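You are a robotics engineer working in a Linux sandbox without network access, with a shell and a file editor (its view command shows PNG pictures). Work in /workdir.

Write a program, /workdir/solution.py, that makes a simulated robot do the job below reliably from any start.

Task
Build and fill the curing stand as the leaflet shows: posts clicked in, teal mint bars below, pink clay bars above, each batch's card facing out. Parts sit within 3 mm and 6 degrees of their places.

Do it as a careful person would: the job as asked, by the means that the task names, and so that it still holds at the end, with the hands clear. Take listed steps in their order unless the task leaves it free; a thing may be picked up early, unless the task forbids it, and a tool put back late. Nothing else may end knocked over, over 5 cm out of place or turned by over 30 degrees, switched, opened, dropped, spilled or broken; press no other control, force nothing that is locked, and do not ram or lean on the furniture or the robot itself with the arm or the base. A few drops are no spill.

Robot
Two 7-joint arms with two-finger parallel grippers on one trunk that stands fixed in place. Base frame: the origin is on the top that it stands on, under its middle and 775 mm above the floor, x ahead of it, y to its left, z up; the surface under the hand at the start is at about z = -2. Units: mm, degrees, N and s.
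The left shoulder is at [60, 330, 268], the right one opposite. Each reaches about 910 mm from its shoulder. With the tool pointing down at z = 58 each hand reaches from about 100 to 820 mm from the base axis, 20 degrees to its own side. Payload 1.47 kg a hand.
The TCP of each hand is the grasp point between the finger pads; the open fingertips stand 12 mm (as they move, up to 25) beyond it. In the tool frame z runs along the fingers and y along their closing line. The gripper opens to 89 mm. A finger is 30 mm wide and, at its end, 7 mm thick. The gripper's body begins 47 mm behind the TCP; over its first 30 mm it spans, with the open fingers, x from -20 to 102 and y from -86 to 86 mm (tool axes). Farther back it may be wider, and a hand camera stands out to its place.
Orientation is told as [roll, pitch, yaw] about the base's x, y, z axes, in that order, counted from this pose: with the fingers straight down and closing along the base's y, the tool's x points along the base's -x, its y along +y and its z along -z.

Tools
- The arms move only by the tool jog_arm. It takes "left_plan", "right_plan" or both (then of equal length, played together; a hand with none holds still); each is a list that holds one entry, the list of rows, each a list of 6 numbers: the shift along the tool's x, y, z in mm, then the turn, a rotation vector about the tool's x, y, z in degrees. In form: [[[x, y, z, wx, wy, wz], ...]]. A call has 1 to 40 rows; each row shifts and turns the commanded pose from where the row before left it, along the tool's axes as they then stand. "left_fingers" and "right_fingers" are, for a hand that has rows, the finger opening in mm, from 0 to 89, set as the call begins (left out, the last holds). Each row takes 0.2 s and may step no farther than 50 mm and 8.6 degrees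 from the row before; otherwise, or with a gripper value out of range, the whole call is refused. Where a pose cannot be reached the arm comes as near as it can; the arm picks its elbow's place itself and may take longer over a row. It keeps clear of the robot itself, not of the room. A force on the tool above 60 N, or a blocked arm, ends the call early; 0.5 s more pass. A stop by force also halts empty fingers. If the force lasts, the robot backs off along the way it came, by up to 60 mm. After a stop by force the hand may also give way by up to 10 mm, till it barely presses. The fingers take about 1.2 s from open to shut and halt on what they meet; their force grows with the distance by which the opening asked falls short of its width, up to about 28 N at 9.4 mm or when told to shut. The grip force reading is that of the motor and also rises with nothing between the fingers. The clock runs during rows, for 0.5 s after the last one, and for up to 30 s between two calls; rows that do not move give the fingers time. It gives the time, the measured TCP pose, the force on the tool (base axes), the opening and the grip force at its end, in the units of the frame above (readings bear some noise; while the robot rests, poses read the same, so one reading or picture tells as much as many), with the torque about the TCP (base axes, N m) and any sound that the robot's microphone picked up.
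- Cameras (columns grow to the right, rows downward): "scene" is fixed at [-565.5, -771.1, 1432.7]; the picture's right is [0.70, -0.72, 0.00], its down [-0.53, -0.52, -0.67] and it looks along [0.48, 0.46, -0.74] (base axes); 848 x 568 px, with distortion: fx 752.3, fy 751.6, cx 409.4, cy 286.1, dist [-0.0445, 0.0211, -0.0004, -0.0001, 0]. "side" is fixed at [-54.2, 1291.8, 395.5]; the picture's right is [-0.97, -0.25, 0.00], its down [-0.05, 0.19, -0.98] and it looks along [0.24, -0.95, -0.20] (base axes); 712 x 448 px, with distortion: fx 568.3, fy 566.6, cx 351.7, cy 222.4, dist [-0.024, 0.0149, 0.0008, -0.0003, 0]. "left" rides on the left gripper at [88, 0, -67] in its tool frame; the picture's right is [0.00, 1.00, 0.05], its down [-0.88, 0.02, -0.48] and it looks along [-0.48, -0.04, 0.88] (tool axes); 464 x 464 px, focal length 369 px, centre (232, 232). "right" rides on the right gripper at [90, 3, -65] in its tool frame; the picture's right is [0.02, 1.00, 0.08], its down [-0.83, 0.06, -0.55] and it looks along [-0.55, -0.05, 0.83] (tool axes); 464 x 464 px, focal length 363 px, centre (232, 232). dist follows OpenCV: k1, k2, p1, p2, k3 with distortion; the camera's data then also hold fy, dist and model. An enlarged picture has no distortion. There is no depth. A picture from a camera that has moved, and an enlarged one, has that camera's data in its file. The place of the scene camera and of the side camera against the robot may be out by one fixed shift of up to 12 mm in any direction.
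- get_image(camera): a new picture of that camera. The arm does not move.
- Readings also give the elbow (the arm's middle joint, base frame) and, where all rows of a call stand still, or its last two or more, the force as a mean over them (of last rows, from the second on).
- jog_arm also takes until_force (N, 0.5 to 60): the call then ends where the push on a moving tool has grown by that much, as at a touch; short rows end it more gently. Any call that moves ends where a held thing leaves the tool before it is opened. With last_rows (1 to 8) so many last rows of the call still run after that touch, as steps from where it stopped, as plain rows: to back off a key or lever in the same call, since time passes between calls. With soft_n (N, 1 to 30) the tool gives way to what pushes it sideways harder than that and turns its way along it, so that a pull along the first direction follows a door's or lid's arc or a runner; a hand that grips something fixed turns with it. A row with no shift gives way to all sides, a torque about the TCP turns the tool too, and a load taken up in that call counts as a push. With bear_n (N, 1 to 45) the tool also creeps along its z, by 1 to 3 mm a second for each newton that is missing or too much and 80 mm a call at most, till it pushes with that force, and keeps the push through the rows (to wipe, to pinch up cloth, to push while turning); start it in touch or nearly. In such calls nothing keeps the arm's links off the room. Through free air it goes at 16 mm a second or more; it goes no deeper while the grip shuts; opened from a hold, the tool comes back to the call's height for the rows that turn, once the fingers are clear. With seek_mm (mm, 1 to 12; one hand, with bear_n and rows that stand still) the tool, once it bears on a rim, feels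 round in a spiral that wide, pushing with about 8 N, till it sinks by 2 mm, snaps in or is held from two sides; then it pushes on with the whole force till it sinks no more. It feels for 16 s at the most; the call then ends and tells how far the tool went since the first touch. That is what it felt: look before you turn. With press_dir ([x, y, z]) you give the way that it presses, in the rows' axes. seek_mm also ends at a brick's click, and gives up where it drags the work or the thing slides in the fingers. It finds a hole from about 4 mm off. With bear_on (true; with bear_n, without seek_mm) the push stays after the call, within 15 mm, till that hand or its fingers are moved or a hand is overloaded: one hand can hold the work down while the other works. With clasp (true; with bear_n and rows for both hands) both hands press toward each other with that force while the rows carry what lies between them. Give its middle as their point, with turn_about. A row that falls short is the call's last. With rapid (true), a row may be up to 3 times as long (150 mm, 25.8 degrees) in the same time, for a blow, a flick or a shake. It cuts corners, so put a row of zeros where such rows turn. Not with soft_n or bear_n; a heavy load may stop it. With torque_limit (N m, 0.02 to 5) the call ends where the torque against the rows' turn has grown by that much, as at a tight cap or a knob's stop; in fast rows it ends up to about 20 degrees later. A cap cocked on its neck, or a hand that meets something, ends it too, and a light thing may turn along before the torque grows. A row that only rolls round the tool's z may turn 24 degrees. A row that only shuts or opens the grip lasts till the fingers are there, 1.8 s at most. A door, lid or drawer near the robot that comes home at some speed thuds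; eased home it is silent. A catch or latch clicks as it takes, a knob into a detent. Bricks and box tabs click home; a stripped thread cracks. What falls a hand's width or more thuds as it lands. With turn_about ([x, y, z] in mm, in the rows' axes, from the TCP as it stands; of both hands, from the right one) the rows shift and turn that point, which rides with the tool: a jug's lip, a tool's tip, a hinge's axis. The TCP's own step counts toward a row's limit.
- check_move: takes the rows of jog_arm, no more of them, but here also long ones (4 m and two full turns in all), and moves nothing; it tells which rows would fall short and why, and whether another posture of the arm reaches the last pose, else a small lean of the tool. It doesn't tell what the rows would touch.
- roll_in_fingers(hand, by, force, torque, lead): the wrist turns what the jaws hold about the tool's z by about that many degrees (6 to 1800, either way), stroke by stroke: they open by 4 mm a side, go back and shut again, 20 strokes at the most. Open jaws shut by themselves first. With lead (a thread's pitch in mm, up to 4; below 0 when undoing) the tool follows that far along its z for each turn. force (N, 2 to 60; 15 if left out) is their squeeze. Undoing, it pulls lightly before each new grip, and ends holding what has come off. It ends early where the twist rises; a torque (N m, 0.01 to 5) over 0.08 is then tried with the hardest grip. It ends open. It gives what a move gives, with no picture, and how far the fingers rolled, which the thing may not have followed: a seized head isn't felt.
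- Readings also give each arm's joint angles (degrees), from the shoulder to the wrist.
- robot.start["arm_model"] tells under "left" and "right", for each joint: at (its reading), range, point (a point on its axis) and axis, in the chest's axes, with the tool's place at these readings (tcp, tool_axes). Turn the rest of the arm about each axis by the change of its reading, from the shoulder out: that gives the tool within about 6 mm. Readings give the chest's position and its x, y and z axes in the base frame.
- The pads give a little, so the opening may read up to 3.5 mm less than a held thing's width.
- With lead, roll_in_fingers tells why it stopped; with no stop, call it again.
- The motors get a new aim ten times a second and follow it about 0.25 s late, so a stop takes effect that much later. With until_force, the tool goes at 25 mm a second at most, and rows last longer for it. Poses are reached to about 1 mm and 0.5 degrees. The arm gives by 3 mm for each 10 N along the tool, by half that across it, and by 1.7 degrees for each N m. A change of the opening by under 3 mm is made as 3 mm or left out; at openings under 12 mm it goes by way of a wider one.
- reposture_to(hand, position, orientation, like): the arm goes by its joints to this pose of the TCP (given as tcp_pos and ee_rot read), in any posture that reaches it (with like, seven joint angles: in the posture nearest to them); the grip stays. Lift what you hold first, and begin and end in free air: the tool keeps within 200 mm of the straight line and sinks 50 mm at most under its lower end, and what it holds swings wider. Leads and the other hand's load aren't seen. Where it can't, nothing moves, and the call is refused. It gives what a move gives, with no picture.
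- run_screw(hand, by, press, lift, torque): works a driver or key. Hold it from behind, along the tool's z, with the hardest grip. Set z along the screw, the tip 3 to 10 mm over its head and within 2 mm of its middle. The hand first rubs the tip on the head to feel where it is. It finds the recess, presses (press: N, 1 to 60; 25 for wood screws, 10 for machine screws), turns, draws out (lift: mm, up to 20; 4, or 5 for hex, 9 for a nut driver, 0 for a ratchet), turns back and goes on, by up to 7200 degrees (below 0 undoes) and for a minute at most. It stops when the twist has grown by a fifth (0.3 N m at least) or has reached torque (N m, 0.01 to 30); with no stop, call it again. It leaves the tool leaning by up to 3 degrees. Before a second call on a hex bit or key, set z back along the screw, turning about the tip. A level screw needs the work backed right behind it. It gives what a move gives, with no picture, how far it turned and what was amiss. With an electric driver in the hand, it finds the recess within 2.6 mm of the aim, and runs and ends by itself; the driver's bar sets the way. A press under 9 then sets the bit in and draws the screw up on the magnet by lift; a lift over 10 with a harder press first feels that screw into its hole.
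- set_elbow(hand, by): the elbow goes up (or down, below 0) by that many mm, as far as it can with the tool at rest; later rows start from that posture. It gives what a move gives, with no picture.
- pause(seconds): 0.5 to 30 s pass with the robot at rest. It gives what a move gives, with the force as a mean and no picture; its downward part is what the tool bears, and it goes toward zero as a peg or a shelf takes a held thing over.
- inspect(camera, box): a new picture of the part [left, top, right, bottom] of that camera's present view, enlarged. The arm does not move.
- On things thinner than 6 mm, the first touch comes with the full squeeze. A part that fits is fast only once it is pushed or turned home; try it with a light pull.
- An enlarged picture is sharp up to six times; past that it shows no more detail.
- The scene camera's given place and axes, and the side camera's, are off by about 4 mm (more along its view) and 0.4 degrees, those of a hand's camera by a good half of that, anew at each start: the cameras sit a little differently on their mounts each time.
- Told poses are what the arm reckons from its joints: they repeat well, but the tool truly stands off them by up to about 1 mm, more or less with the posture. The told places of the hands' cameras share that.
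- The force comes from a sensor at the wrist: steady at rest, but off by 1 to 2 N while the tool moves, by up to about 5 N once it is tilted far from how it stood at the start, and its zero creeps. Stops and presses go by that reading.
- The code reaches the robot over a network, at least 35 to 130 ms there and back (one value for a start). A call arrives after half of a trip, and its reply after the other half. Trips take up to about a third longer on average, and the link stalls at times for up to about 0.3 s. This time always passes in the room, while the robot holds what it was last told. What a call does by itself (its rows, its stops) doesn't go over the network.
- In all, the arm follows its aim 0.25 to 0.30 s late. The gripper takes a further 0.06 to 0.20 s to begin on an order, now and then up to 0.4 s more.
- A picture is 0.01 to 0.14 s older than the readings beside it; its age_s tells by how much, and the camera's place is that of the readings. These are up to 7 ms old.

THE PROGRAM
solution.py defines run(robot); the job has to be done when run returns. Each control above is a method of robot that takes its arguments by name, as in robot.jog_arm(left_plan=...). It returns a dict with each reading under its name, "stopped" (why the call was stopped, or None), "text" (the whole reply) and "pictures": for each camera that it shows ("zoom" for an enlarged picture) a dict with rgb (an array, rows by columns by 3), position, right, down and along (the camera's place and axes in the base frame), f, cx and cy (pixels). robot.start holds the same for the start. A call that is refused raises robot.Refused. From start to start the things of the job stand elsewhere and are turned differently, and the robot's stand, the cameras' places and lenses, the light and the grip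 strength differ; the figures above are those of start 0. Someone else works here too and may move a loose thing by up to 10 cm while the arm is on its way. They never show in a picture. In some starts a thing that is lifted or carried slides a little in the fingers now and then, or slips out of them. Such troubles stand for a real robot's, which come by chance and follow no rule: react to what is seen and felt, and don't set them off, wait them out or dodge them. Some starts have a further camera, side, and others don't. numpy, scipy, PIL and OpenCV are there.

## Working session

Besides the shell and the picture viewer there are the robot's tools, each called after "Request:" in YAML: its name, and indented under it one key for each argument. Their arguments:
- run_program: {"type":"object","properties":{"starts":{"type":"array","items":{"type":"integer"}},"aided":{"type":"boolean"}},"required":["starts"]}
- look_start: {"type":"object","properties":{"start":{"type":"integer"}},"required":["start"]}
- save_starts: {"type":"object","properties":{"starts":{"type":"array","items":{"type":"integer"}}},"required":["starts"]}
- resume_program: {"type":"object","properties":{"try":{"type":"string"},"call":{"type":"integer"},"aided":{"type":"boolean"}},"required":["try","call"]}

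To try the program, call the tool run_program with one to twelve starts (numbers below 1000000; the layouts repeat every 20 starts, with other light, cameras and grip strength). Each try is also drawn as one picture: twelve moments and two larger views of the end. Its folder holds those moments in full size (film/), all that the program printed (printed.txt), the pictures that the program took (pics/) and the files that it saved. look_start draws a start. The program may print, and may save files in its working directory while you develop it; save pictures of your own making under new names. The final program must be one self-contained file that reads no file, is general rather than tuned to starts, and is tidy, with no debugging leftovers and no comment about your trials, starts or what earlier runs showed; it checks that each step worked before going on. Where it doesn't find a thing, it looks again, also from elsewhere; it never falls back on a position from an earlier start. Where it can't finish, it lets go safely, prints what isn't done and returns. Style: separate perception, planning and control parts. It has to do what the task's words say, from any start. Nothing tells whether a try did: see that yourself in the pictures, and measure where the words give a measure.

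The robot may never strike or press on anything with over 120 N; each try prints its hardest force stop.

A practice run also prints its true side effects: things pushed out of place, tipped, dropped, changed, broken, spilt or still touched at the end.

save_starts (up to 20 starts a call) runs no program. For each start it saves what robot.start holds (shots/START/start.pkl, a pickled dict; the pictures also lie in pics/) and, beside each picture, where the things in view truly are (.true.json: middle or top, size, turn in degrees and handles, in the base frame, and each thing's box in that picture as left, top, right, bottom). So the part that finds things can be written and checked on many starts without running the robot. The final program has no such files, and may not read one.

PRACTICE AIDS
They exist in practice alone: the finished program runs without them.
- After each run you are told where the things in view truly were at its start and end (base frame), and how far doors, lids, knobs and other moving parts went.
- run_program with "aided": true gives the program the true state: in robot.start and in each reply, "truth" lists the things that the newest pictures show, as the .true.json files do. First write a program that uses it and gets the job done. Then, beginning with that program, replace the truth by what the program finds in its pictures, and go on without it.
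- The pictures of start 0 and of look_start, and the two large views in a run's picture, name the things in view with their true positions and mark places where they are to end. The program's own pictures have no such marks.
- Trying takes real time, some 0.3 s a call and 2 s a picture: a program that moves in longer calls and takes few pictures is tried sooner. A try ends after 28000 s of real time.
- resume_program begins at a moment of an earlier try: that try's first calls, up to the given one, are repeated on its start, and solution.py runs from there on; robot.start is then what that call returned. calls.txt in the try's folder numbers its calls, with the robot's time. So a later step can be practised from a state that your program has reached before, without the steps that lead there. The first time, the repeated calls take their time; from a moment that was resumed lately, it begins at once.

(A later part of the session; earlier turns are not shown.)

Request:
run_program:
  starts: [205,209,219,214,218,201,202,204]
  aided: true

```text
start 205: the program ran to its end; ended at 202 s after 176 calls; force stops 0; side effects: none; picture: runs/041_start205/film.png
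truly, at the start (base frame, mm): upper shelf middle [272.0, 179.0, 9.0], turned -96.0 degrees; mint soap bar middle [156.0, 190.0, 25.0], turned 142.0 degrees; mint soap bar middle [561.0, 589.0, 25.0], turned 13.0 degrees; mint soap bar middle [264.0, -59.0, 25.0], turned -109.0 degrees; mint soap bar middle [384.0, 437.0, 25.0], turned 138.0 degrees; mint soap bar middle [361.0, -120.0, 25.0], turned 89.0 degrees; mint soap bar middle [101.0, -28.0, 25.0], turned -54.0 degrees; mint card middle [440.0, 574.0, 23.0], turned -92.0 degrees; clay soap bar middle [193.0, 386.0, 25.0], turned 73.0 degrees; clay soap bar middle [340.0, 683.0, 25.0], turned -58.0 degrees; clay soap bar middle [356.0, 555.0, 25.0], turned -116.0 degrees; clay soap bar middle [318.0, -243.0, 25.0], turned -114.0 degrees; clay soap bar middle [122.0, -106.0, 25.0], turned 23.0 degrees; clay soap bar middle [211.0, -289.0, 25.0], turned 157.0 degrees; clay card middle [408.0, -192.0, 23.0], turned -92.0 degrees; shelf post middle [477.0, 425.0, 58.0], turned -92.0 degrees
truly, at the end (base frame, mm): upper shelf middle [272.0, 179.0, 9.0], turned -96.0 degrees; mint soap bar middle [156.0, 190.0, 25.0], turned 142.0 degrees; mint soap bar middle [561.0, 589.0, 25.0], turned 13.0 degrees; mint soap bar middle [264.0, -59.0, 25.0], turned -109.0 degrees; mint soap bar middle [384.0, 437.0, 25.0], turned 138.0 degrees; mint soap bar middle [361.0, -120.0, 25.0], turned 89.0 degrees; mint soap bar middle [101.0, -28.0, 25.0], turned -54.0 degrees; mint card middle [440.0, 574.0, 23.0], turned -92.0 degrees; clay soap bar middle [193.0, 386.0, 25.0], turned 73.0 degrees; clay soap bar middle [340.0, 683.0, 25.0], turned -58.0 degrees; clay soap bar middle [356.0, 555.0, 25.0], turned -116.0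 degrees; clay soap bar middle [318.0, -243.0, 25.0], turned -114.0 degrees; clay soap bar middle [122.0, -106.0, 25.0], turned 23.0 degrees; clay soap bar middle [211.0, -289.0, 25.0], turned 157.0 degrees; clay card middle [408.0, -192.0, 23.0], turned -92.0 degrees; shelf post middle [477.0, 425.0, 58.0], turned -92.0 degrees

start 209: the program ran to its end; ended at 1663 s after 904 calls; force stops 0; side effects: cs clay3 was dropped, not set down; picture: runs/041_start209/film.png
truly, at the start (base frame, mm): upper shelf middle [210.0, -151.0, 4.0], turned 81.0 degrees; mint soap bar middle [417.0, -14.0, 22.0], turned 1.0 degrees; mint soap bar middle [450.0, 396.0, 22.0], turned 141.0 degrees; mint soap bar middle [154.0, -457.0, 22.0], turned 104.0 degrees; mint soap bar middle [622.0, -296.0, 22.0], turned -1.0 degrees; mint soap bar middle [152.0, 195.0, 22.0], turned 44.0 degrees; mint soap bar middle [409.0, 87.0, 22.0], turned 105.0 degrees; mint card middle [491.0, 300.0, 19.0], turned -85.0 degrees; clay soap bar middle [426.0, -672.0, 22.0], turned -102.0 degrees; clay soap bar middle [469.0, -512.0, 22.0], turned -144.0 degrees; clay soap bar middle [455.0, -418.0, 22.0], turned -55.0 degrees; clay soap bar middle [353.0, -208.0, 22.0], turned 25.0 degrees; clay soap bar middle [673.0, -432.0, 22.0], turned -171.0 degrees; clay soap bar middle [267.0, 202.0, 22.0], turned 79.0 degrees; clay card middle [563.0, -556.0, 19.0], turned -85.0 degrees; shelf post middle [553.0, 139.0, 60.0], turned -85.0 degrees
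truly, at the end (base frame, mm): upper shelf middle [507.0, -129.0, 124.0], turned -85.0 degrees; mint soap bar middle [527.0, -243.0, 49.0], turned 95.0 degrees; mint soap bar middle [507.0, -14.0, 49.0], turned -85.0 degrees; mint soap bar middle [515.0, -106.0, 49.0], turned -85.0 degrees; mint soap bar middle [511.0, -59.0, 49.0], turned -85.0 degrees; mint soap bar middle [519.0, -152.0, 49.0], turned 95.0 degrees; mint soap bar middle [522.0, -198.0, 49.0], turned -85.0 degrees; mint card middle [464.0, -132.0, 34.0], turned -85.0 degrees; clay soap bar middle [518.0, -152.0, 154.0], turned 95.0 degrees; clay soap bar middle [521.0, -197.0, 154.0], turned -85.0 degrees; clay soap bar middle [525.0, -243.0, 154.0], turned -85.0 degrees; clay soap bar middle [626.0, -151.0, 6.0], turned -178.0 degrees; clay soap bar middle [506.0, -12.0, 154.0], turned -85.0 degrees; clay soap bar middle [514.0, -105.0, 154.0], turned 95.0 degrees; clay card middle [563.0, -556.0, 19.0], turned -85.0 degrees; shelf post middle [472.0, 26.0, 70.0], turned 105.0 degrees

start 219: the program ran to its end; ended at 847 s after 518 calls; force stops 0; side effects: none; picture: runs/041_start219/film.png
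truly, at the start (base frame, mm): upper shelf middle [331.0, -219.0, 4.0], turned -90.0 degrees; mint soap bar middle [656.0, -702.0, 23.0], turned 24.0 degrees; mint soap bar middle [169.0, -82.0, 23.0], turned 49.0 degrees; mint soap bar middle [441.0, -516.0, 23.0], turned 63.0 degrees; mint soap bar middle [410.0, -162.0, 23.0], turned -3.0 degrees; mint soap bar middle [719.0, -472.0, 23.0], turned 136.0 degrees; mint soap bar middle [169.0, 18.0, 23.0], turned -14.0 degrees; mint card middle [466.0, 212.0, 20.0], turned -84.0 degrees; clay soap bar middle [431.0, 14.0, 23.0], turned 159.0 degrees; clay soap bar middle [342.0, 249.0, 23.0], turned -84.0 degrees; clay soap bar middle [201.0, -153.0, 23.0], turned 105.0 degrees; clay soap bar middle [370.0, -623.0, 23.0], turned -70.0 degrees; clay soap bar middle [204.0, 252.0, 23.0], turned 72.0 degrees; clay soap bar middle [387.0, -435.0, 23.0], turned -80.0 degrees; clay card middle [553.0, -609.0, 20.0], turned -84.0 degrees; shelf post middle [531.0, 59.0, 62.0], turned -84.0 degrees
truly, at the end (base frame, mm): upper shelf middle [545.0, -300.0, 84.0], turned -99.0 degrees; mint soap bar middle [493.0, -135.0, 51.0], turned -84.0 degrees; mint soap bar middle [487.0, -92.0, 51.0], turned 96.0 degrees; mint soap bar middle [506.0, -265.0, 51.0], turned 96.0 degrees; mint soap bar middle [501.0, -221.0, 51.0], turned 96.0 degrees; mint soap bar middle [498.0, -178.0, 51.0], turned 97.0 degrees; mint soap bar middle [510.0, -307.0, 51.0], turned -84.0 degrees; mint card middle [450.0, -204.0, 35.0], turned -84.0 degrees; clay soap bar middle [431.0, 14.0, 23.0], turned 159.0 degrees; clay soap bar middle [342.0, 249.0, 23.0], turned -84.0 degrees; clay soap bar middle [201.0, -153.0, 23.0], turned 105.0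 degrees; clay soap bar middle [370.0, -623.0, 23.0], turned -70.0 degrees; clay soap bar middle [204.0, 252.0, 23.0], turned 72.0 degrees; clay soap bar middle [387.0, -435.0, 23.0], turned -80.0 degrees; clay card middle [553.0, -609.0, 20.0], turned -84.0 degrees; shelf post middle [544.0, -344.0, 72.0], turned -16.0 degrees

start 214: the program ran to its end; ended at 1398 s after 787 calls; force stops 0; side effects: cs mint0 was dropped, not set down; picture: runs/041_start214/film.png
truly, at the start (base frame, mm): upper shelf middle [219.0, 188.0, 8.0], turned -92.0 degrees; mint soap bar middle [372.0, 359.0, 10.0], turned 141.0 degrees; mint soap bar middle [70.0, -86.0, 25.0], turned -47.0 degrees; mint soap bar middle [99.0, 455.0, 25.0], turned -48.0 degrees; mint soap bar middle [331.0, 415.0, 25.0], turned -57.0 degrees; mint soap bar middle [314.0, 200.0, 25.0], turned 157.0 degrees; mint soap bar middle [393.0, 585.0, 25.0], turned 53.0 degrees; mint card middle [426.0, 511.0, 22.0], turned -91.0 degrees; clay soap bar middle [300.0, -144.0, 25.0], turned -109.0 degrees; clay soap bar middle [340.0, -54.0, 25.0], turned 44.0 degrees; clay soap bar middle [193.0, -107.0, 25.0], turned 98.0 degrees; clay soap bar middle [252.0, 468.0, 25.0], turned -13.0 degrees; clay soap bar middle [538.0, -151.0, 25.0], turned 3.0 degrees; clay soap bar middle [320.0, -292.0, 25.0], turned 34.0 degrees; clay card middle [408.0, -228.0, 22.0], turned -91.0 degrees; shelf post middle [464.0, 364.0, 60.0], turned -91.0 degrees
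truly, at the end (base frame, mm): upper shelf middle [219.0, 188.0, 8.0], turned -92.0 degrees; mint soap bar middle [407.0, 76.0, 50.0], turned 89.0 degrees; mint soap bar middle [408.0, 119.0, 50.0], turned -91.0 degrees; mint soap bar middle [405.0, 32.0, 50.0], turned -91.0 degrees; mint soap bar middle [410.0, 206.0, 50.0], turned 88.0 degrees; mint soap bar middle [411.0, 241.0, 53.0], turned -92.0 degrees; mint soap bar middle [409.0, 163.0, 50.0], turned -92.0 degrees; mint card middle [360.0, 143.0, 36.0], turned -91.0 degrees; clay soap bar middle [300.0, -144.0, 25.0], turned -109.0 degrees; clay soap bar middle [340.0, -54.0, 25.0], turned 44.0 degrees; clay soap bar middle [193.0, -107.0, 25.0], turned 98.0 degrees; clay soap bar middle [252.0, 468.0, 25.0], turned -13.0 degrees; clay soap bar middle [538.0, -151.0, 25.0], turned 3.0 degrees; clay soap bar middle [320.0, -292.0, 25.0], turned 34.0 degrees; clay card middle [408.0, -228.0, 22.0], turned -91.0 degrees; shelf post middle [720.0, 463.0, 5.0], turned 13.0 degrees

start 218: the program ran to its end; ended at 785 s after 500 calls; force stops 0; side effects: cs mint0 was dropped, not set down; picture: runs/041_start218/film.png
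truly, at the start (base frame, mm): upper shelf middle [294.0, -121.0, 9.0], turned -86.0 degrees; mint soap bar middle [368.0, 311.0, 26.0], turned 48.0 degrees; mint soap bar middle [291.0, -492.0, 26.0], turned 65.0 degrees; mint soap bar middle [166.0, -98.0, 26.0], turned 9.0 degrees; mint soap bar middle [261.0, 345.0, 26.0], turned -82.0 degrees; mint soap bar middle [147.0, 264.0, 26.0], turned 105.0 degrees; mint soap bar middle [219.0, 231.0, 26.0], turned -72.0 degrees; mint card middle [461.0, 349.0, 23.0], turned -84.0 degrees; clay soap bar middle [457.0, -443.0, 26.0], turned -90.0 degrees; clay soap bar middle [374.0, 77.0, 26.0], turned -127.0 degrees; clay soap bar middle [600.0, 328.0, 26.0], turned 137.0 degrees; clay soap bar middle [407.0, -231.0, 26.0], turned -50.0 degrees; clay soap bar middle [752.0, -278.0, 26.0], turned 45.0 degrees; clay soap bar middle [384.0, -425.0, 26.0], turned 156.0 degrees; clay card middle [551.0, -477.0, 23.0], turned -84.0 degrees; shelf post middle [530.0, 196.0, 63.0], turned -84.0 degrees
truly, at the end (base frame, mm): upper shelf middle [294.0, -121.0, 9.0], turned -86.0 degrees; mint soap bar middle [487.0, 0.0, 52.0], turned 96.0 degrees; mint soap bar middle [506.0, -174.0, 52.0], turned 96.0 degrees; mint soap bar middle [483.0, 44.0, 52.0], turned -84.0 degrees; mint soap bar middle [507.0, -123.0, 46.0], turned 64.0 degrees; mint soap bar middle [336.0, 244.0, 26.0], turned 180.0 degrees; mint soap bar middle [492.0, -44.0, 52.0], turned 96.0 degrees; mint card middle [461.0, 349.0, 23.0], turned -84.0 degrees; clay soap bar middle [457.0, -443.0, 26.0], turned -90.0 degrees; clay soap bar middle [374.0, 77.0, 26.0], turned -127.0 degrees; clay soap bar middle [600.0, 328.0, 26.0], turned 137.0 degrees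; clay soap bar middle [407.0, -231.0, 26.0], turned -50.0 degrees; clay soap bar middle [752.0, -278.0, 26.0], turned 45.0 degrees; clay soap bar middle [384.0, -425.0, 26.0], turned 156.0 degrees; clay card middle [551.0, -477.0, 23.0], turned -84.0 degrees; shelf post middle [530.0, 196.0, 63.0], turned -84.0 degrees

start 201: the program ran to its end; ended at 744 s after 413 calls; force stops 0; side effects: cs mint4 was dropped, not set down; picture: runs/041_start201/film.png
truly, at the start (base frame, mm): upper shelf middle [123.0, 1.0, 3.0], turned -96.0 degrees; mint soap bar middle [186.0, 247.0, 21.0], turned -71.0 degrees; mint soap bar middle [213.0, -384.0, 21.0], turned 105.0 degrees; mint soap bar middle [369.0, 450.0, 21.0], turned 1.0 degrees; mint soap bar middle [217.0, 403.0, 21.0], turned -87.0 degrees; mint soap bar middle [330.0, 152.0, 21.0], turned 18.0 degrees; mint soap bar middle [401.0, -286.0, 21.0], turned -161.0 degrees; mint card middle [470.0, 444.0, 19.0], turned -92.0 degrees; clay soap bar middle [320.0, 33.0, 21.0], turned -17.0 degrees; clay soap bar middle [520.0, 540.0, 21.0], turned 49.0 degrees; clay soap bar middle [305.0, -374.0, 21.0], turned -30.0 degrees; clay soap bar middle [404.0, 261.0, 21.0], turned 76.0 degrees; clay soap bar middle [287.0, -50.0, 21.0], turned -36.0 degrees; clay soap bar middle [572.0, -246.0, 21.0], turned 48.0 degrees; clay card middle [440.0, -393.0, 19.0], turned -92.0 degrees; shelf post middle [507.0, 281.0, 60.0], turned -92.0 degrees
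truly, at the end (base frame, mm): upper shelf middle [123.0, 1.0, 3.0], turned -96.0 degrees; mint soap bar middle [442.0, -52.0, 51.0], turned 88.0 degrees; mint soap bar middle [471.0, 12.0, 64.0], turned -90.0 degrees; mint soap bar middle [449.0, 138.0, 49.0], turned -92.0 degrees; mint soap bar middle [444.0, -14.0, 49.0], turned -92.0 degrees; mint soap bar middle [431.0, 62.0, 43.0], turned -10.0 degrees; mint soap bar middle [442.0, -87.0, 49.0], turned -92.0 degrees; mint card middle [470.0, 444.0, 19.0], turned -92.0 degrees; clay soap bar middle [320.0, 33.0, 21.0], turned -17.0 degrees; clay soap bar middle [520.0, 540.0, 21.0], turned 49.0 degrees; clay soap bar middle [305.0, -374.0, 21.0], turned -30.0 degrees; clay soap bar middle [404.0, 261.0, 21.0], turned 76.0 degrees; clay soap bar middle [287.0, -50.0, 21.0], turned -36.0 degrees; clay soap bar middle [572.0, -246.0, 21.0], turned 48.0 degrees; clay card middle [440.0, -393.0, 19.0], turned -92.0 degrees; shelf post middle [507.0, 281.0, 60.0], turned -92.0 degrees

start 202: the program ran to its end; ended at 1796 s after 1049 calls; force stops 0; side effects: cs clay4 was dropped, not set down; picture: runs/041_start202/film.png
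truly, at the start (base frame, mm): upper shelf middle [247.0, 91.0, 4.0], turned -45.0 degrees; mint soap bar middle [638.0, -334.0, 23.0], turned 40.0 degrees; mint soap bar middle [588.0, 508.0, 23.0], turned 180.0 degrees; mint soap bar middle [308.0, 404.0, 23.0], turned -118.0 degrees; mint soap bar middle [203.0, 297.0, 23.0], turned 178.0 degrees; mint soap bar middle [496.0, -269.0, 23.0], turned -163.0 degrees; mint soap bar middle [326.0, 339.0, 23.0], turned -127.0 degrees; mint card middle [481.0, 434.0, 20.0], turned -86.0 degrees; clay soap bar middle [288.0, -133.0, 23.0], turned 135.0 degrees; clay soap bar middle [400.0, -277.0, 23.0], turned -51.0 degrees; clay soap bar middle [209.0, -332.0, 23.0], turned 99.0 degrees; clay soap bar middle [388.0, 523.0, 23.0], turned 114.0 degrees; clay soap bar middle [478.0, -389.0, 23.0], turned 51.0 degrees; clay soap bar middle [441.0, 285.0, 23.0], turned 71.0 degrees; clay card middle [530.0, -355.0, 20.0], turned -86.0 degrees; shelf post middle [544.0, 305.0, 62.0], turned -98.0 degrees
truly, at the end (base frame, mm):

start 204: the program ran to its end; ended at 1065 s after 660 calls; force stops 0; side effects: cs clay0 was dropped, not set down; picture: runs/041_start204/film.png
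truly, at the start (base frame, mm): upper shelf middle [220.0, 89.0, 9.0], turned -71.0 degrees; mint soap bar middle [302.0, 381.0, 25.0], turned -36.0 degrees; mint soap bar middle [323.0, 490.0, 25.0], turned 91.0 degrees; mint soap bar middle [379.0, 428.0, 25.0], turned 2.0 degrees; mint soap bar middle [441.0, -45.0, 25.0], turned 83.0 degrees; mint soap bar middle [399.0, -335.0, 25.0], turned -58.0 degrees; mint soap bar middle [105.0, -189.0, 25.0], turned -7.0 degrees; mint card middle [439.0, 529.0, 23.0], turned -94.0 degrees; clay soap bar middle [568.0, 582.0, 25.0], turned -87.0 degrees; clay soap bar middle [237.0, 380.0, 25.0], turned -174.0 degrees; clay soap bar middle [243.0, -145.0, 25.0], turned -151.0 degrees; clay soap bar middle [507.0, -162.0, 25.0], turned 167.0 degrees; clay soap bar middle [325.0, -119.0, 25.0], turned 75.0 degrees; clay soap bar middle [547.0, 432.0, 25.0], turned 5.0 degrees; clay card middle [380.0, -226.0, 23.0], turned -94.0 degrees; shelf post middle [469.0, 383.0, 61.0], turned -94.0 degrees
truly, at the end (base frame, mm): upper shelf middle [394.0, 152.0, 120.0], turned -94.0 degrees; mint soap bar middle [402.0, 172.0, 51.0], turned -94.0 degrees; mint soap bar middle [408.0, 248.0, 51.0], turned -94.0 degrees; mint soap bar middle [405.0, 209.0, 51.0], turned -94.0 degrees; mint soap bar middle [396.0, 95.0, 51.0], turned -94.0 degrees; mint soap bar middle [393.0, 57.0, 51.0], turned 85.0 degrees; mint soap bar middle [399.0, 133.0, 51.0], turned -94.0 degrees; mint card middle [358.0, 156.0, 37.0], turned -94.0 degrees; clay soap bar middle [400.0, 132.0, 149.0], turned -95.0 degrees; clay soap bar middle [396.0, 95.0, 149.0], turned 86.0 degrees; clay soap bar middle [405.0, 209.0, 149.0], turned 85.0 degrees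; clay soap bar middle [394.0, 57.0, 149.0], turned -94.0 degrees; clay soap bar middle [403.0, 171.0, 149.0], turned 86.0 degrees; clay soap bar middle [408.0, 246.0, 149.0], turned 85.0 degrees; clay card middle [358.0, 156.0, 134.0], turned -95.0 degrees; shelf post middle [385.0, 284.0, 70.0], turned -162.0 degrees
```

```bash
cd /workdir && python3 dev/sum.py 041_start205 041_start219 041_start214 041_start218 041_start201 | grep -v "False missing\|TILTS\|slipped out" | cut -c1-130
```

```text
== 041_start201
TAKE mint bar left [330. 153. 20.] w26 slant 0 cost 0.6 call 95
X DROP mint bar [-25.2 -35.6 40. ] 110
TAKE mint bar right [ 213. -382. 20.] w26 slant 20 cost 10.5 call 220
X DROP mint bar [ 6. -2.9 40. ] 234
 searched 4 [444.9 46.6 30.7] True missing {'mint bar': 1}
 searched 10 None True missing {'mint bar': 1}
TAKE mint bar left [431. 64. 43.] w72 slant 35 cost 13.0 call 289
 TROUBLE 301 the fingers did not get hold of the mint bar
 searched 4 [430.9 63.4 30.7] True missing {'mint bar': 1}
 searched 10 None True missing {'mint bar': 1}
TAKE mint bar left [431. 64. 43.] w72 slant 33 cost 11.0 call 350
 OFF take 361 [ 8.5 12. 5. -1.9 -0.6 -0.2] [ 29.6 21. -12.9 104.5 33.2 75. 99.9] [-0.4 -0.2 -0.3]
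 TROUBLE 361 the fingers did not get hold of the mint bar
 TROUBLE 410 a mint bar is nowhere to be seen
Not done: 2 x mint bar, 1 x mint card, 4 x post, 1 x upper shelf, 6 x clay bar, 1 x clay card.
END t 744.2 real 898 cpu 171 ['364972']
== 041_start205
 TROUBLE 172 the base could not be measured
Stopping: the base could not be measured.
Not done: 6 x mint bar, 1 x mint card, 4 x post, 1 x upper shelf, 6 x clay bar, 1 x clay card.
END t 202.1 real 216 cpu 9 ['448156']
== 041_start214
TAKE mint bar left [ 98. 455. 25.] w25 slant 30 cost 7.3 call 167
X DROP mint bar [ 7.8 -2.9 40. ] 181
TAKE mint bar right [ 34. 151. 24.] w69 slant 10 cost 4.4 call 218
X DROP mint bar [ 1.1 1.1 40. ] 235
TAKE mint bar right [408. -52. 19.] w54 slant 13 cost 6.0 call 257
 fit41 leave mint bar 1 0.89 [ 0.9 -0.6 0.1 0.8 0. 0.1] err [ 0.5 -1.7 1.2] tilt 90
TAKE post left [466. 433. 101.] w16 slant 0 cost 0.0 call 358
X DROP post [ 0. -0. -13.5] 372
 searched 4 [440.9 288.3 37.9] True missing {'post': 1}
 searched 10 None True missing {'post': 1}
TAKE post left [464. 364. 100.] w16 slant 0 cost 0.0 call 425
 seat False [ 0.1 0.4 -31.8 -0.1 0.3 0.1] F [-0.6 0.7 0.4]
 seat False [ -2.9 -0.4 -37.6 0.1 1.3 -0.2] F [-0.4 0.3 0.3]
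 seat False [ -1.2 -0.9 -33. -0.2 -1.2 -0. ] F [-0.3 0.1 0.5]
TAKE post left [340. 419. 97.] w16 slant 0 cost 0.0 call 462
 seat False [ 0.6 1.2 -32.7 -0.3 0.5 0. ] F [-0.4 0.2 0.1]
 TROUBLE 502 the post did not click in
 searched 4 [441.1 288.9 37.9] True missing {'post': 1}
TAKE post left [454. -84. 101.] w16 slant 0 cost 0.7 call 518
 seat False [ -2.4 3. -11.9 0.8 0.3 -1.1] F [ 0.4 -3. 10. ]
 fit101 put post 1 0.48 [-0.6 -1.7 -1.2 2.6 -0.2 0. ]
 seat False [-1.6 -1.1 -9.2 -0.5 -0.4 -1.1] F [-3.1 2.5 9.3]
 fit102 put post 1 0.64 [ 0.2 -2. 4.2 9.5 -1.3 -0. ]
 fit103 put post 1 0.45 [-0.1 -0.3 0.2 -0.2 0. 0. ]
TAKE post left [339. 443. 6.] w16 slant 42 cost 9.3 call 668
 seat False [-7.9 -2.9 -5.2 0.9 -0.9 1.8] F [ 3.9 -1.5 8.4]
 seat False [-6.4 0. -4.9 0.1 -0.2 -0. ] F [ 0.7 0. -0.2]
 TROUBLE 710 the post did not click in
 searched 4 [441.1 288.9 37.9] True missing {'post': 2}
 searched 10 None True missing {'post': 1}
DRAW post left [718.4 470.6 6.9] > [688.3 545.6 5. ] turn -0 slant 20 call 759 t 1303.7
 fit149 draw post 1 0.11 [ 0.3 6.3 2. 4.5 -0. -0. ]
TAKE post left [697. 453. 104.] w16 slant 27 cost 3.8 call 780
 fit152 approach post 1 0.11 [-2.6 -1.1 1.1 -1. -0.5 -2.6]
 TROUBLE 784 the post is not where it was
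Not done: 2 x post, 1 x upper shelf, 6 x clay bar, 1 x clay card.
END t 1397.5 real 1730 cpu 171 ['338872']
== 041_start218
TAKE mint bar left [369. 312. 26.] w70 slant 0 cost 0.5 call 131
X DROP mint bar [ 0. -0. 6.7] 144
TAKE mint bar left [261. 345. 26.] w25 slant 10 cost 6.0 call 164
X DROP mint bar [ 6.5 6.1 40. ] 175
 !! jog_arm 176 None ['heard: thud']
TAKE mint bar left [147. 265. 26.] w25 slant 30 cost 13.3 call 214
 seat False [-19.2 -0.5 -29.8 0.1 0.5 -0.1] F [-0.8 0.9 1.2]
TAKE mint bar left [335. 245. 26.] w70 slant 0 cost 2.4 call 239
 seat False [ -2. 0.7 -34.1 0.2 0.7 0.1] F [-0.8 1. 1.2]
 seat False [ -1.5 -0.1 -33.7 -0. 0.1 0.1] F [-0.4 0.6 1.5]
 seat False [ -1. 0.9 -33.7 0.1 0. -0. ] F [0. 0.7 0.8]
 seat False [ -1.4 0.6 -33.8 0.2 0. 0. ] F [-0.6 1. 1.1]
TAKE mint bar left [336. 245. 25.] w70 slant 0 cost 2.4 call 277
TAKE mint bar left [336. 245. 26.] w70 slant 0 cost 2.9 call 312
TAKE mint bar left [336. 245. 26.] w70 slant 0 cost 2.8 call 348
 seat False [ -1.4 1. -33.9 0.2 -0. 0.2] F [0. 1.2 1. ]
TAKE mint bar left [336. 245. 26.] w70 slant 0 cost 3.2 call 386
 seat False [ 0.2 -0.5 -34. -0. -0.6 0. ] F [-0.6 1.2 0.9]
 seat False [ 0.7 -0.2 -34. -0.2 0. -0. ] F [-1.5 1.9 1.5]
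TAKE mint bar left [336. 245. 26.] w70 slant 0 cost 3.0 call 422
 seat False [ 0.4 -0.3 -34.3 -0.1 -0. -0.1] F [-0.8 1.4 1. ]
TAKE mint bar left [335. 245. 26.] w70 slant 0 cost 3.2 call 459
Not done: 2 x mint bar, 1 x mint card, 4 x post, 1 x upper shelf, 6 x clay bar, 1 x clay card.
END t 784.5 real 999 cpu 66 ['308564']
== 041_start219
TAKE mint bar right [ 656. -702. 24.] w69 slant 0 cost 1.4 call 185
 !! jog_arm 195 stopped in row 7 (right hand): the held thing left the tool []
TAKE mint bar right [ 655. -702. 22.] w69 slant 0 cost 1.4 call 211
X DROP mint bar [-13.2 13.4 40. ] 226
TAKE upper shelf right [ 338. -220. -8.] w24 slant 0 cost 2.5 call 437
 fit64 approach upper shelf 1 0.10 [-3.4 -2.6 0.1 0. -0.1 -0.2] err [35.7 16.5 -0.3] tilt 0
 TROUBLE 445 the upper shelf is not where it was
TAKE upper shelf right [ 300. -232. -8.] w24 slant 0 cost 1.8 call 461
X DROP upper shelf [ 18.8 -14.4 40. ] 478
 TROUBLE 498 there is no way to take the upper shelf
 TROUBLE 514 there is no way to take the upper shelf
Not done: 1 x upper shelf, 6 x clay bar, 1 x clay card.
END t 847.4 real 1030 cpu 83 ['283944']
```

```bash
cd /workdir && ls && wc -l src/*.py && ls runs | tail -30 && cat mk.sh
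```

```text
dev
mk.sh
pics
runs
shots
solution.py
src
src_bak2
src_bak3
src_bak4
src_bak5
src_bak6
start0
t_truth.py
v
    17 src/00_head.py
   128 src/10_geometry.py
    50 src/20_robot_model.py
    85 src/21_chain.py
   386 src/22_parts.py
   135 src/30_view.py
    67 src/31_colours.py
   198 src/32_fit.py
   216 src/33_search.py
   168 src/34_scene.py
   169 src/50_space.py
   258 src/52_transfer.py
   151 src/54_stroke.py
   192 src/60_arm.py
   175 src/62_pilot.py
   101 src/64_fitting.py
   285 src/70_job.py
  2781 total
037_start117
038_start43
038_start47
038_start49
038_start50
038_start52
038_start53
038_start58
038_start59
039_start49
040_start200
040_start203
040_start205
040_start207
040_start209
040_start210
040_start212
040_start213
040_start214
040_start216
040_start218
040_start219
041_start201
041_start202
041_start204
041_start205
041_start209
041_start214
041_start218
041_start219
#!/bin/sh
# mk.sh [tail [state.pkl [experiment.py]]]
cd /workdir; cat src/*.py ${1:+dev/$1} > solution.py
[ -n "$2" ] && [ "$2" != "-" ] && python3 -c "
import zlib,base64
print('RESUME =',base64.b64encode(zlib.compress(open('$2','rb').read())))" >> solution.py
[ -n "$3" ] && cat dev/$3 >> solution.py
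python3 -c "import solution"
```

```bash
cd /workdir && python3 dev/sum.py 041_start209 041_start202 041_start204 041_start205 2>&1 | cut -c1-220 | head -120
```

```text
== 041_start202
TAKE mint bar right [ 639. -334. 22.] w25 slant 0 cost 1.2 call 171
X DROP mint bar [-13.9 -4.7 40. ] 185
 TROUBLE 189 the mint bar slipped out of the fingers
 searched 4 [487.8 -76.7 32. ] False missing {'mint bar': 1}
TAKE mint bar left [587. 508. 23.] w71 slant 0 cost 1.6 call 205
X DROP mint bar [ 2.3 -6.9 40. ] 220
 !! jog_arm 221 None ['heard: thud']
 TROUBLE 224 the mint bar slipped out of the fingers
 searched 4 [490.9 143. 32. ] False missing {'mint bar': 1}
TAKE mint bar left [202. 298. 22.] w71 slant 20 cost 12.2 call 296
 seat False [-11.8 -0.7 -32.1 0.1 0.1 -0.1] F [ 0. -1.3 0.8]
 seat False [-11.3 -0.5 -32. 0.1 0.2 -0.2] F [ 0. -0.8 0.3]
TAKE mint bar right [484. -42. 43.] w71 slant 46 cost 8.9 call 325
 fit29 put mint bar 1 0.77 [ 1.4 -0.7 -1.1 -0.2 -0. 2. ] err [ 2.3 -4.6 0.7] tilt 177
 fit30 leave mint bar 1 0.94 [-1.2 6.4 0.1 -0. 0. 1. ] err [ 0.3 1.2 -0.8] tilt 180
TAKE mint bar right [489. 183. 43.] w71 slant 10 cost 13.0 call 364
 fit34 approach mint bar 1 0.40 [ 2.2 -7.7 -1.1 -9. 8.8 2.2] err [ 8.9 31.6 -10. ] tilt 0
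 TROUBLE 369 the mint bar is not where it was
TAKE post right [ 575. -271. 104.] w16 slant 0 cost 0.7 call 537
X DROP post [ 0. -0. 25.7] 550
 TROUBLE 554 the post slipped out of the fingers
TAKE upper shelf right [252. 97. -7.] w24 slant 0 cost 2.0 call 616
X DROP upper shelf [-8.1 -1.9 40. ] 631
 TROUBLE 635 the upper shelf slipped out of the fingers
 searched 4 [517. 39.5 32. ] False missing {'upper shelf': 1}
TAKE clay bar right [ 479. -389. 22.] w71 slant 0 cost 0.7 call 711
X DROP clay bar [ 28.7 -22. 40. ] 725
 !! jog_arm 726 None ['heard: thud']
 TROUBLE 729 the clay bar slipped out of the fingers
 searched 4 [525.2 -4.8 32. ] False missing {'clay bar': 1}
 searched 4 [525.2 -4.8 32. ] True missing {'clay bar': 1}
TAKE clay bar left [387. 523. 24.] w71 slant 0 cost 0.2 call 798
X DROP clay bar [ 7.4 1.7 40. ] 812
 !! jog_arm 813 None ['heard: thud']
 TROUBLE 816 the clay bar slipped out of the fingers
 searched 4 [498.9 107.6 32. ] False missing {'clay bar': 2}
 searched 4 [498.9 107.6 32. ] True missing {'clay bar': 1}
 searched 10 None False missing {'clay bar': 1}
 searched 10 None True missing {'clay bar': 1}
TAKE clay bar left [ 209. -332. 22.] w25 slant 20 cost 7.5 call 865
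 searched 10 None False missing {'clay bar': 1}
 searched 10 None True missing {'clay bar': 1}
 TROUBLE 932 a clay bar is nowhere to be seen
 TROUBLE 982 a clay bar is nowhere to be seen
 TROUBLE 999 there is no way to take the clay bar
Not done: 1 x clay bar, 1 x clay card.
END t 1795.8 real 2025 cpu 271 ['476596']
== 041_start204
TAKE mint bar left [377. 429. 27.] w22 slant 0 cost 0.0 call 134
 fit10 approach mint bar 1 0.90 [ 0.4 -0.2 0.5 -0.1 0.1 -0.2] err [-1.2 0.8 2.6] tilt 0
X DROP mint bar [16.5 24.3 40. ] 147
 TROUBLE 151 the mint bar slipped out of the fingers
 searched 4 [417.6 194.1 38.9] False missing {'mint bar': 1}
TAKE mint bar left [302. 381. 27.] w60 slant 10 cost 2.0 call 184
X DROP mint bar [-0. -0. 17.8] 197
 TROUBLE 201 the mint bar slipped out of the fingers
 searched 4 [400.7 166.3 38.9] False missing {'mint bar': 1}
TAKE mint card left [438. 527. 2.] w2 slant 1 cost 3.3 call 251
 OFF seat_card 275 [-1.1 0.5 -4.9 0.1 0.3 -0. ] [ 27. -10.1 4.1 157.3 -1.2 29.6 117.7] [-5.1 -0.8 12.3]
 seat False [ 3.4 -0.9 -9.2 -0.3 -0.1 -0. ] F [-0.1 -0.1 0.1]
TAKE post left [473. 442. 101.] w14 slant 0 cost 0.2 call 302
X DROP post [ 0. -0. -5.5] 315
 TROUBLE 319 the post slipped out of the fingers
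 searched 4 [363.4 24.3 38.9] False missing {'post': 1}
TAKE clay bar left [567. 580. 25.] w60 slant 0 cost 0.6 call 510
X DROP clay bar [ 8.3 0.4 40. ] 523
 TROUBLE 527 the clay bar slipped out of the fingers
 searched 4 [406.2 132.4 38.9] False missing {'clay bar': 1}
TAKE clay bar right [ 506. -163. 25.] w22 slant 0 cost 1.1 call 543
X DROP clay bar [-0. -0. 28.1] 558
 TROUBLE 562 the clay bar slipped out of the fingers
 searched 4 [391.8 56.6 38.9] False missing {'clay bar': 1}
TAKE clay card left [ 378. -227. 3.] w2 slant 4 cost 4.6 call 599
 fit103 leave clay card 1 0.82 [-0.7 0.4 -0.1 5. 0.2 0.1] err [-1.1 -0.4 -0.3] tilt 6
The stand is built and filled.
TILTS [('upper shelf', 0), ('mint soap bar', 0), ('mint card', 2), ('clay soap bar', 0), ('clay card', 1), ('shelf post', 0)]
END t 1064.7 real 1310 cpu 70 ['272228']
== 041_start205
 TROUBLE 172 the base could not be measured
Stopping: the base could not be measured.
Not done: 6 x mint bar, 1 x mint card, 4 x post, 1 x upper shelf, 6 x clay bar, 1 x clay card.
TILTS [('upper shelf', 0), ('mint soap bar', 0), ('mint card', 0), ('clay soap bar', 0), ('clay card', 0), ('shelf post', 0)]
END t 202.1 real 216 cpu 9 ['448156']
== 041_start209
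TAKE mint bar right [ 623. -296. 22.] w26 slant 0 cost 3.7 call 169
X DROP mint bar [ 0. -0. -2.4] 181
 TROUBLE 185 the mint bar slipped out of the fingers
 searched 4 [511.2 -59.7 32.4] False missing {'mint bar': 1}
TAKE post right [ 605. -461. 101.] w17 slant 0 cost 0.8 call 349
X DROP post [-3.2 -3.2 40. ] 362
 !! jog_arm 363 None ['heard: thud']
 TROUBLE 366 the post slipped out of the fingers
 searched 4 [ 560.2 -286.6 32.4] False missing {'post': 1}
TAKE post right [ 572. -355. 9.] w17 slant 42 cost 9.3 call 382
 fit51 approach post 1 0.53 [-1.1 0.9 -2.6 -0.4 0.2 -0.1]
 fit52 put post 1 0.52 [ 0.3 -0.4 2.1 -1. -1.1 -0.1]
TAKE upper shelf left [ 202. -150. -9.] w25 slant 0 cost 3.4 call 434
X DROP upper shelf [-1.9 1.6 40. ] 451
 OFF carry_out 455 [-1.1 0.3 40.9 -0. 0.2 -0.1] [ 42.1 53.4 3.2 25.8 -2.6 100.8 -41.6] [ 0.1 -0.4 0. ]
 TROUBLE 455 the upper shelf slipped out of the fingers
 searched 4 [ 546.9 -122.4 32.4] False missing {'upper shelf': 1}
TAKE upper shelf right [ 516. -129. 123.] w25 slant 1 cost 1.7 call 473
 !! jog_arm 482 None ['heard: thud']
TAKE clay bar right [ 354. -209. 21.] w26 slant 0 cost 0.3 call 509
X DROP clay bar [35.4 7.2 40. ] 524
 TROUBLE 528 the clay bar slipped out of the fingers
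 searched 4 [ 555.6 -144.8 32.4] False missing {'clay bar': 1}
 searched 4 [ 555.6 -144.8 32.4] True missing {'clay bar': 1}
 searched 10 None False missing {'clay bar': 1}
 searched 10 None True missing {'clay bar': 1}
TAKE clay bar right [ 674. -433. 21.] w26 slant 0 cost 1.4 call 631
X DROP clay bar [0. 0. 0.2] 646
 TROUBLE 650 the clay bar slipped out of the fingers
 searched 4 [507.9 -13.7 32.4] False missing {'clay bar': 2}
 searched 4 [507.9 -13.7 32.4] True missing {'clay bar': 1}
 searched 10 None False missing {'clay bar': 1}
 searched 10 None True missing {'clay bar': 1}
 TROUBLE 700 a clay bar is nowhere to be seen
 searched 4 [507.9 -13.7 32.4] False missing {'clay bar': 1}
```

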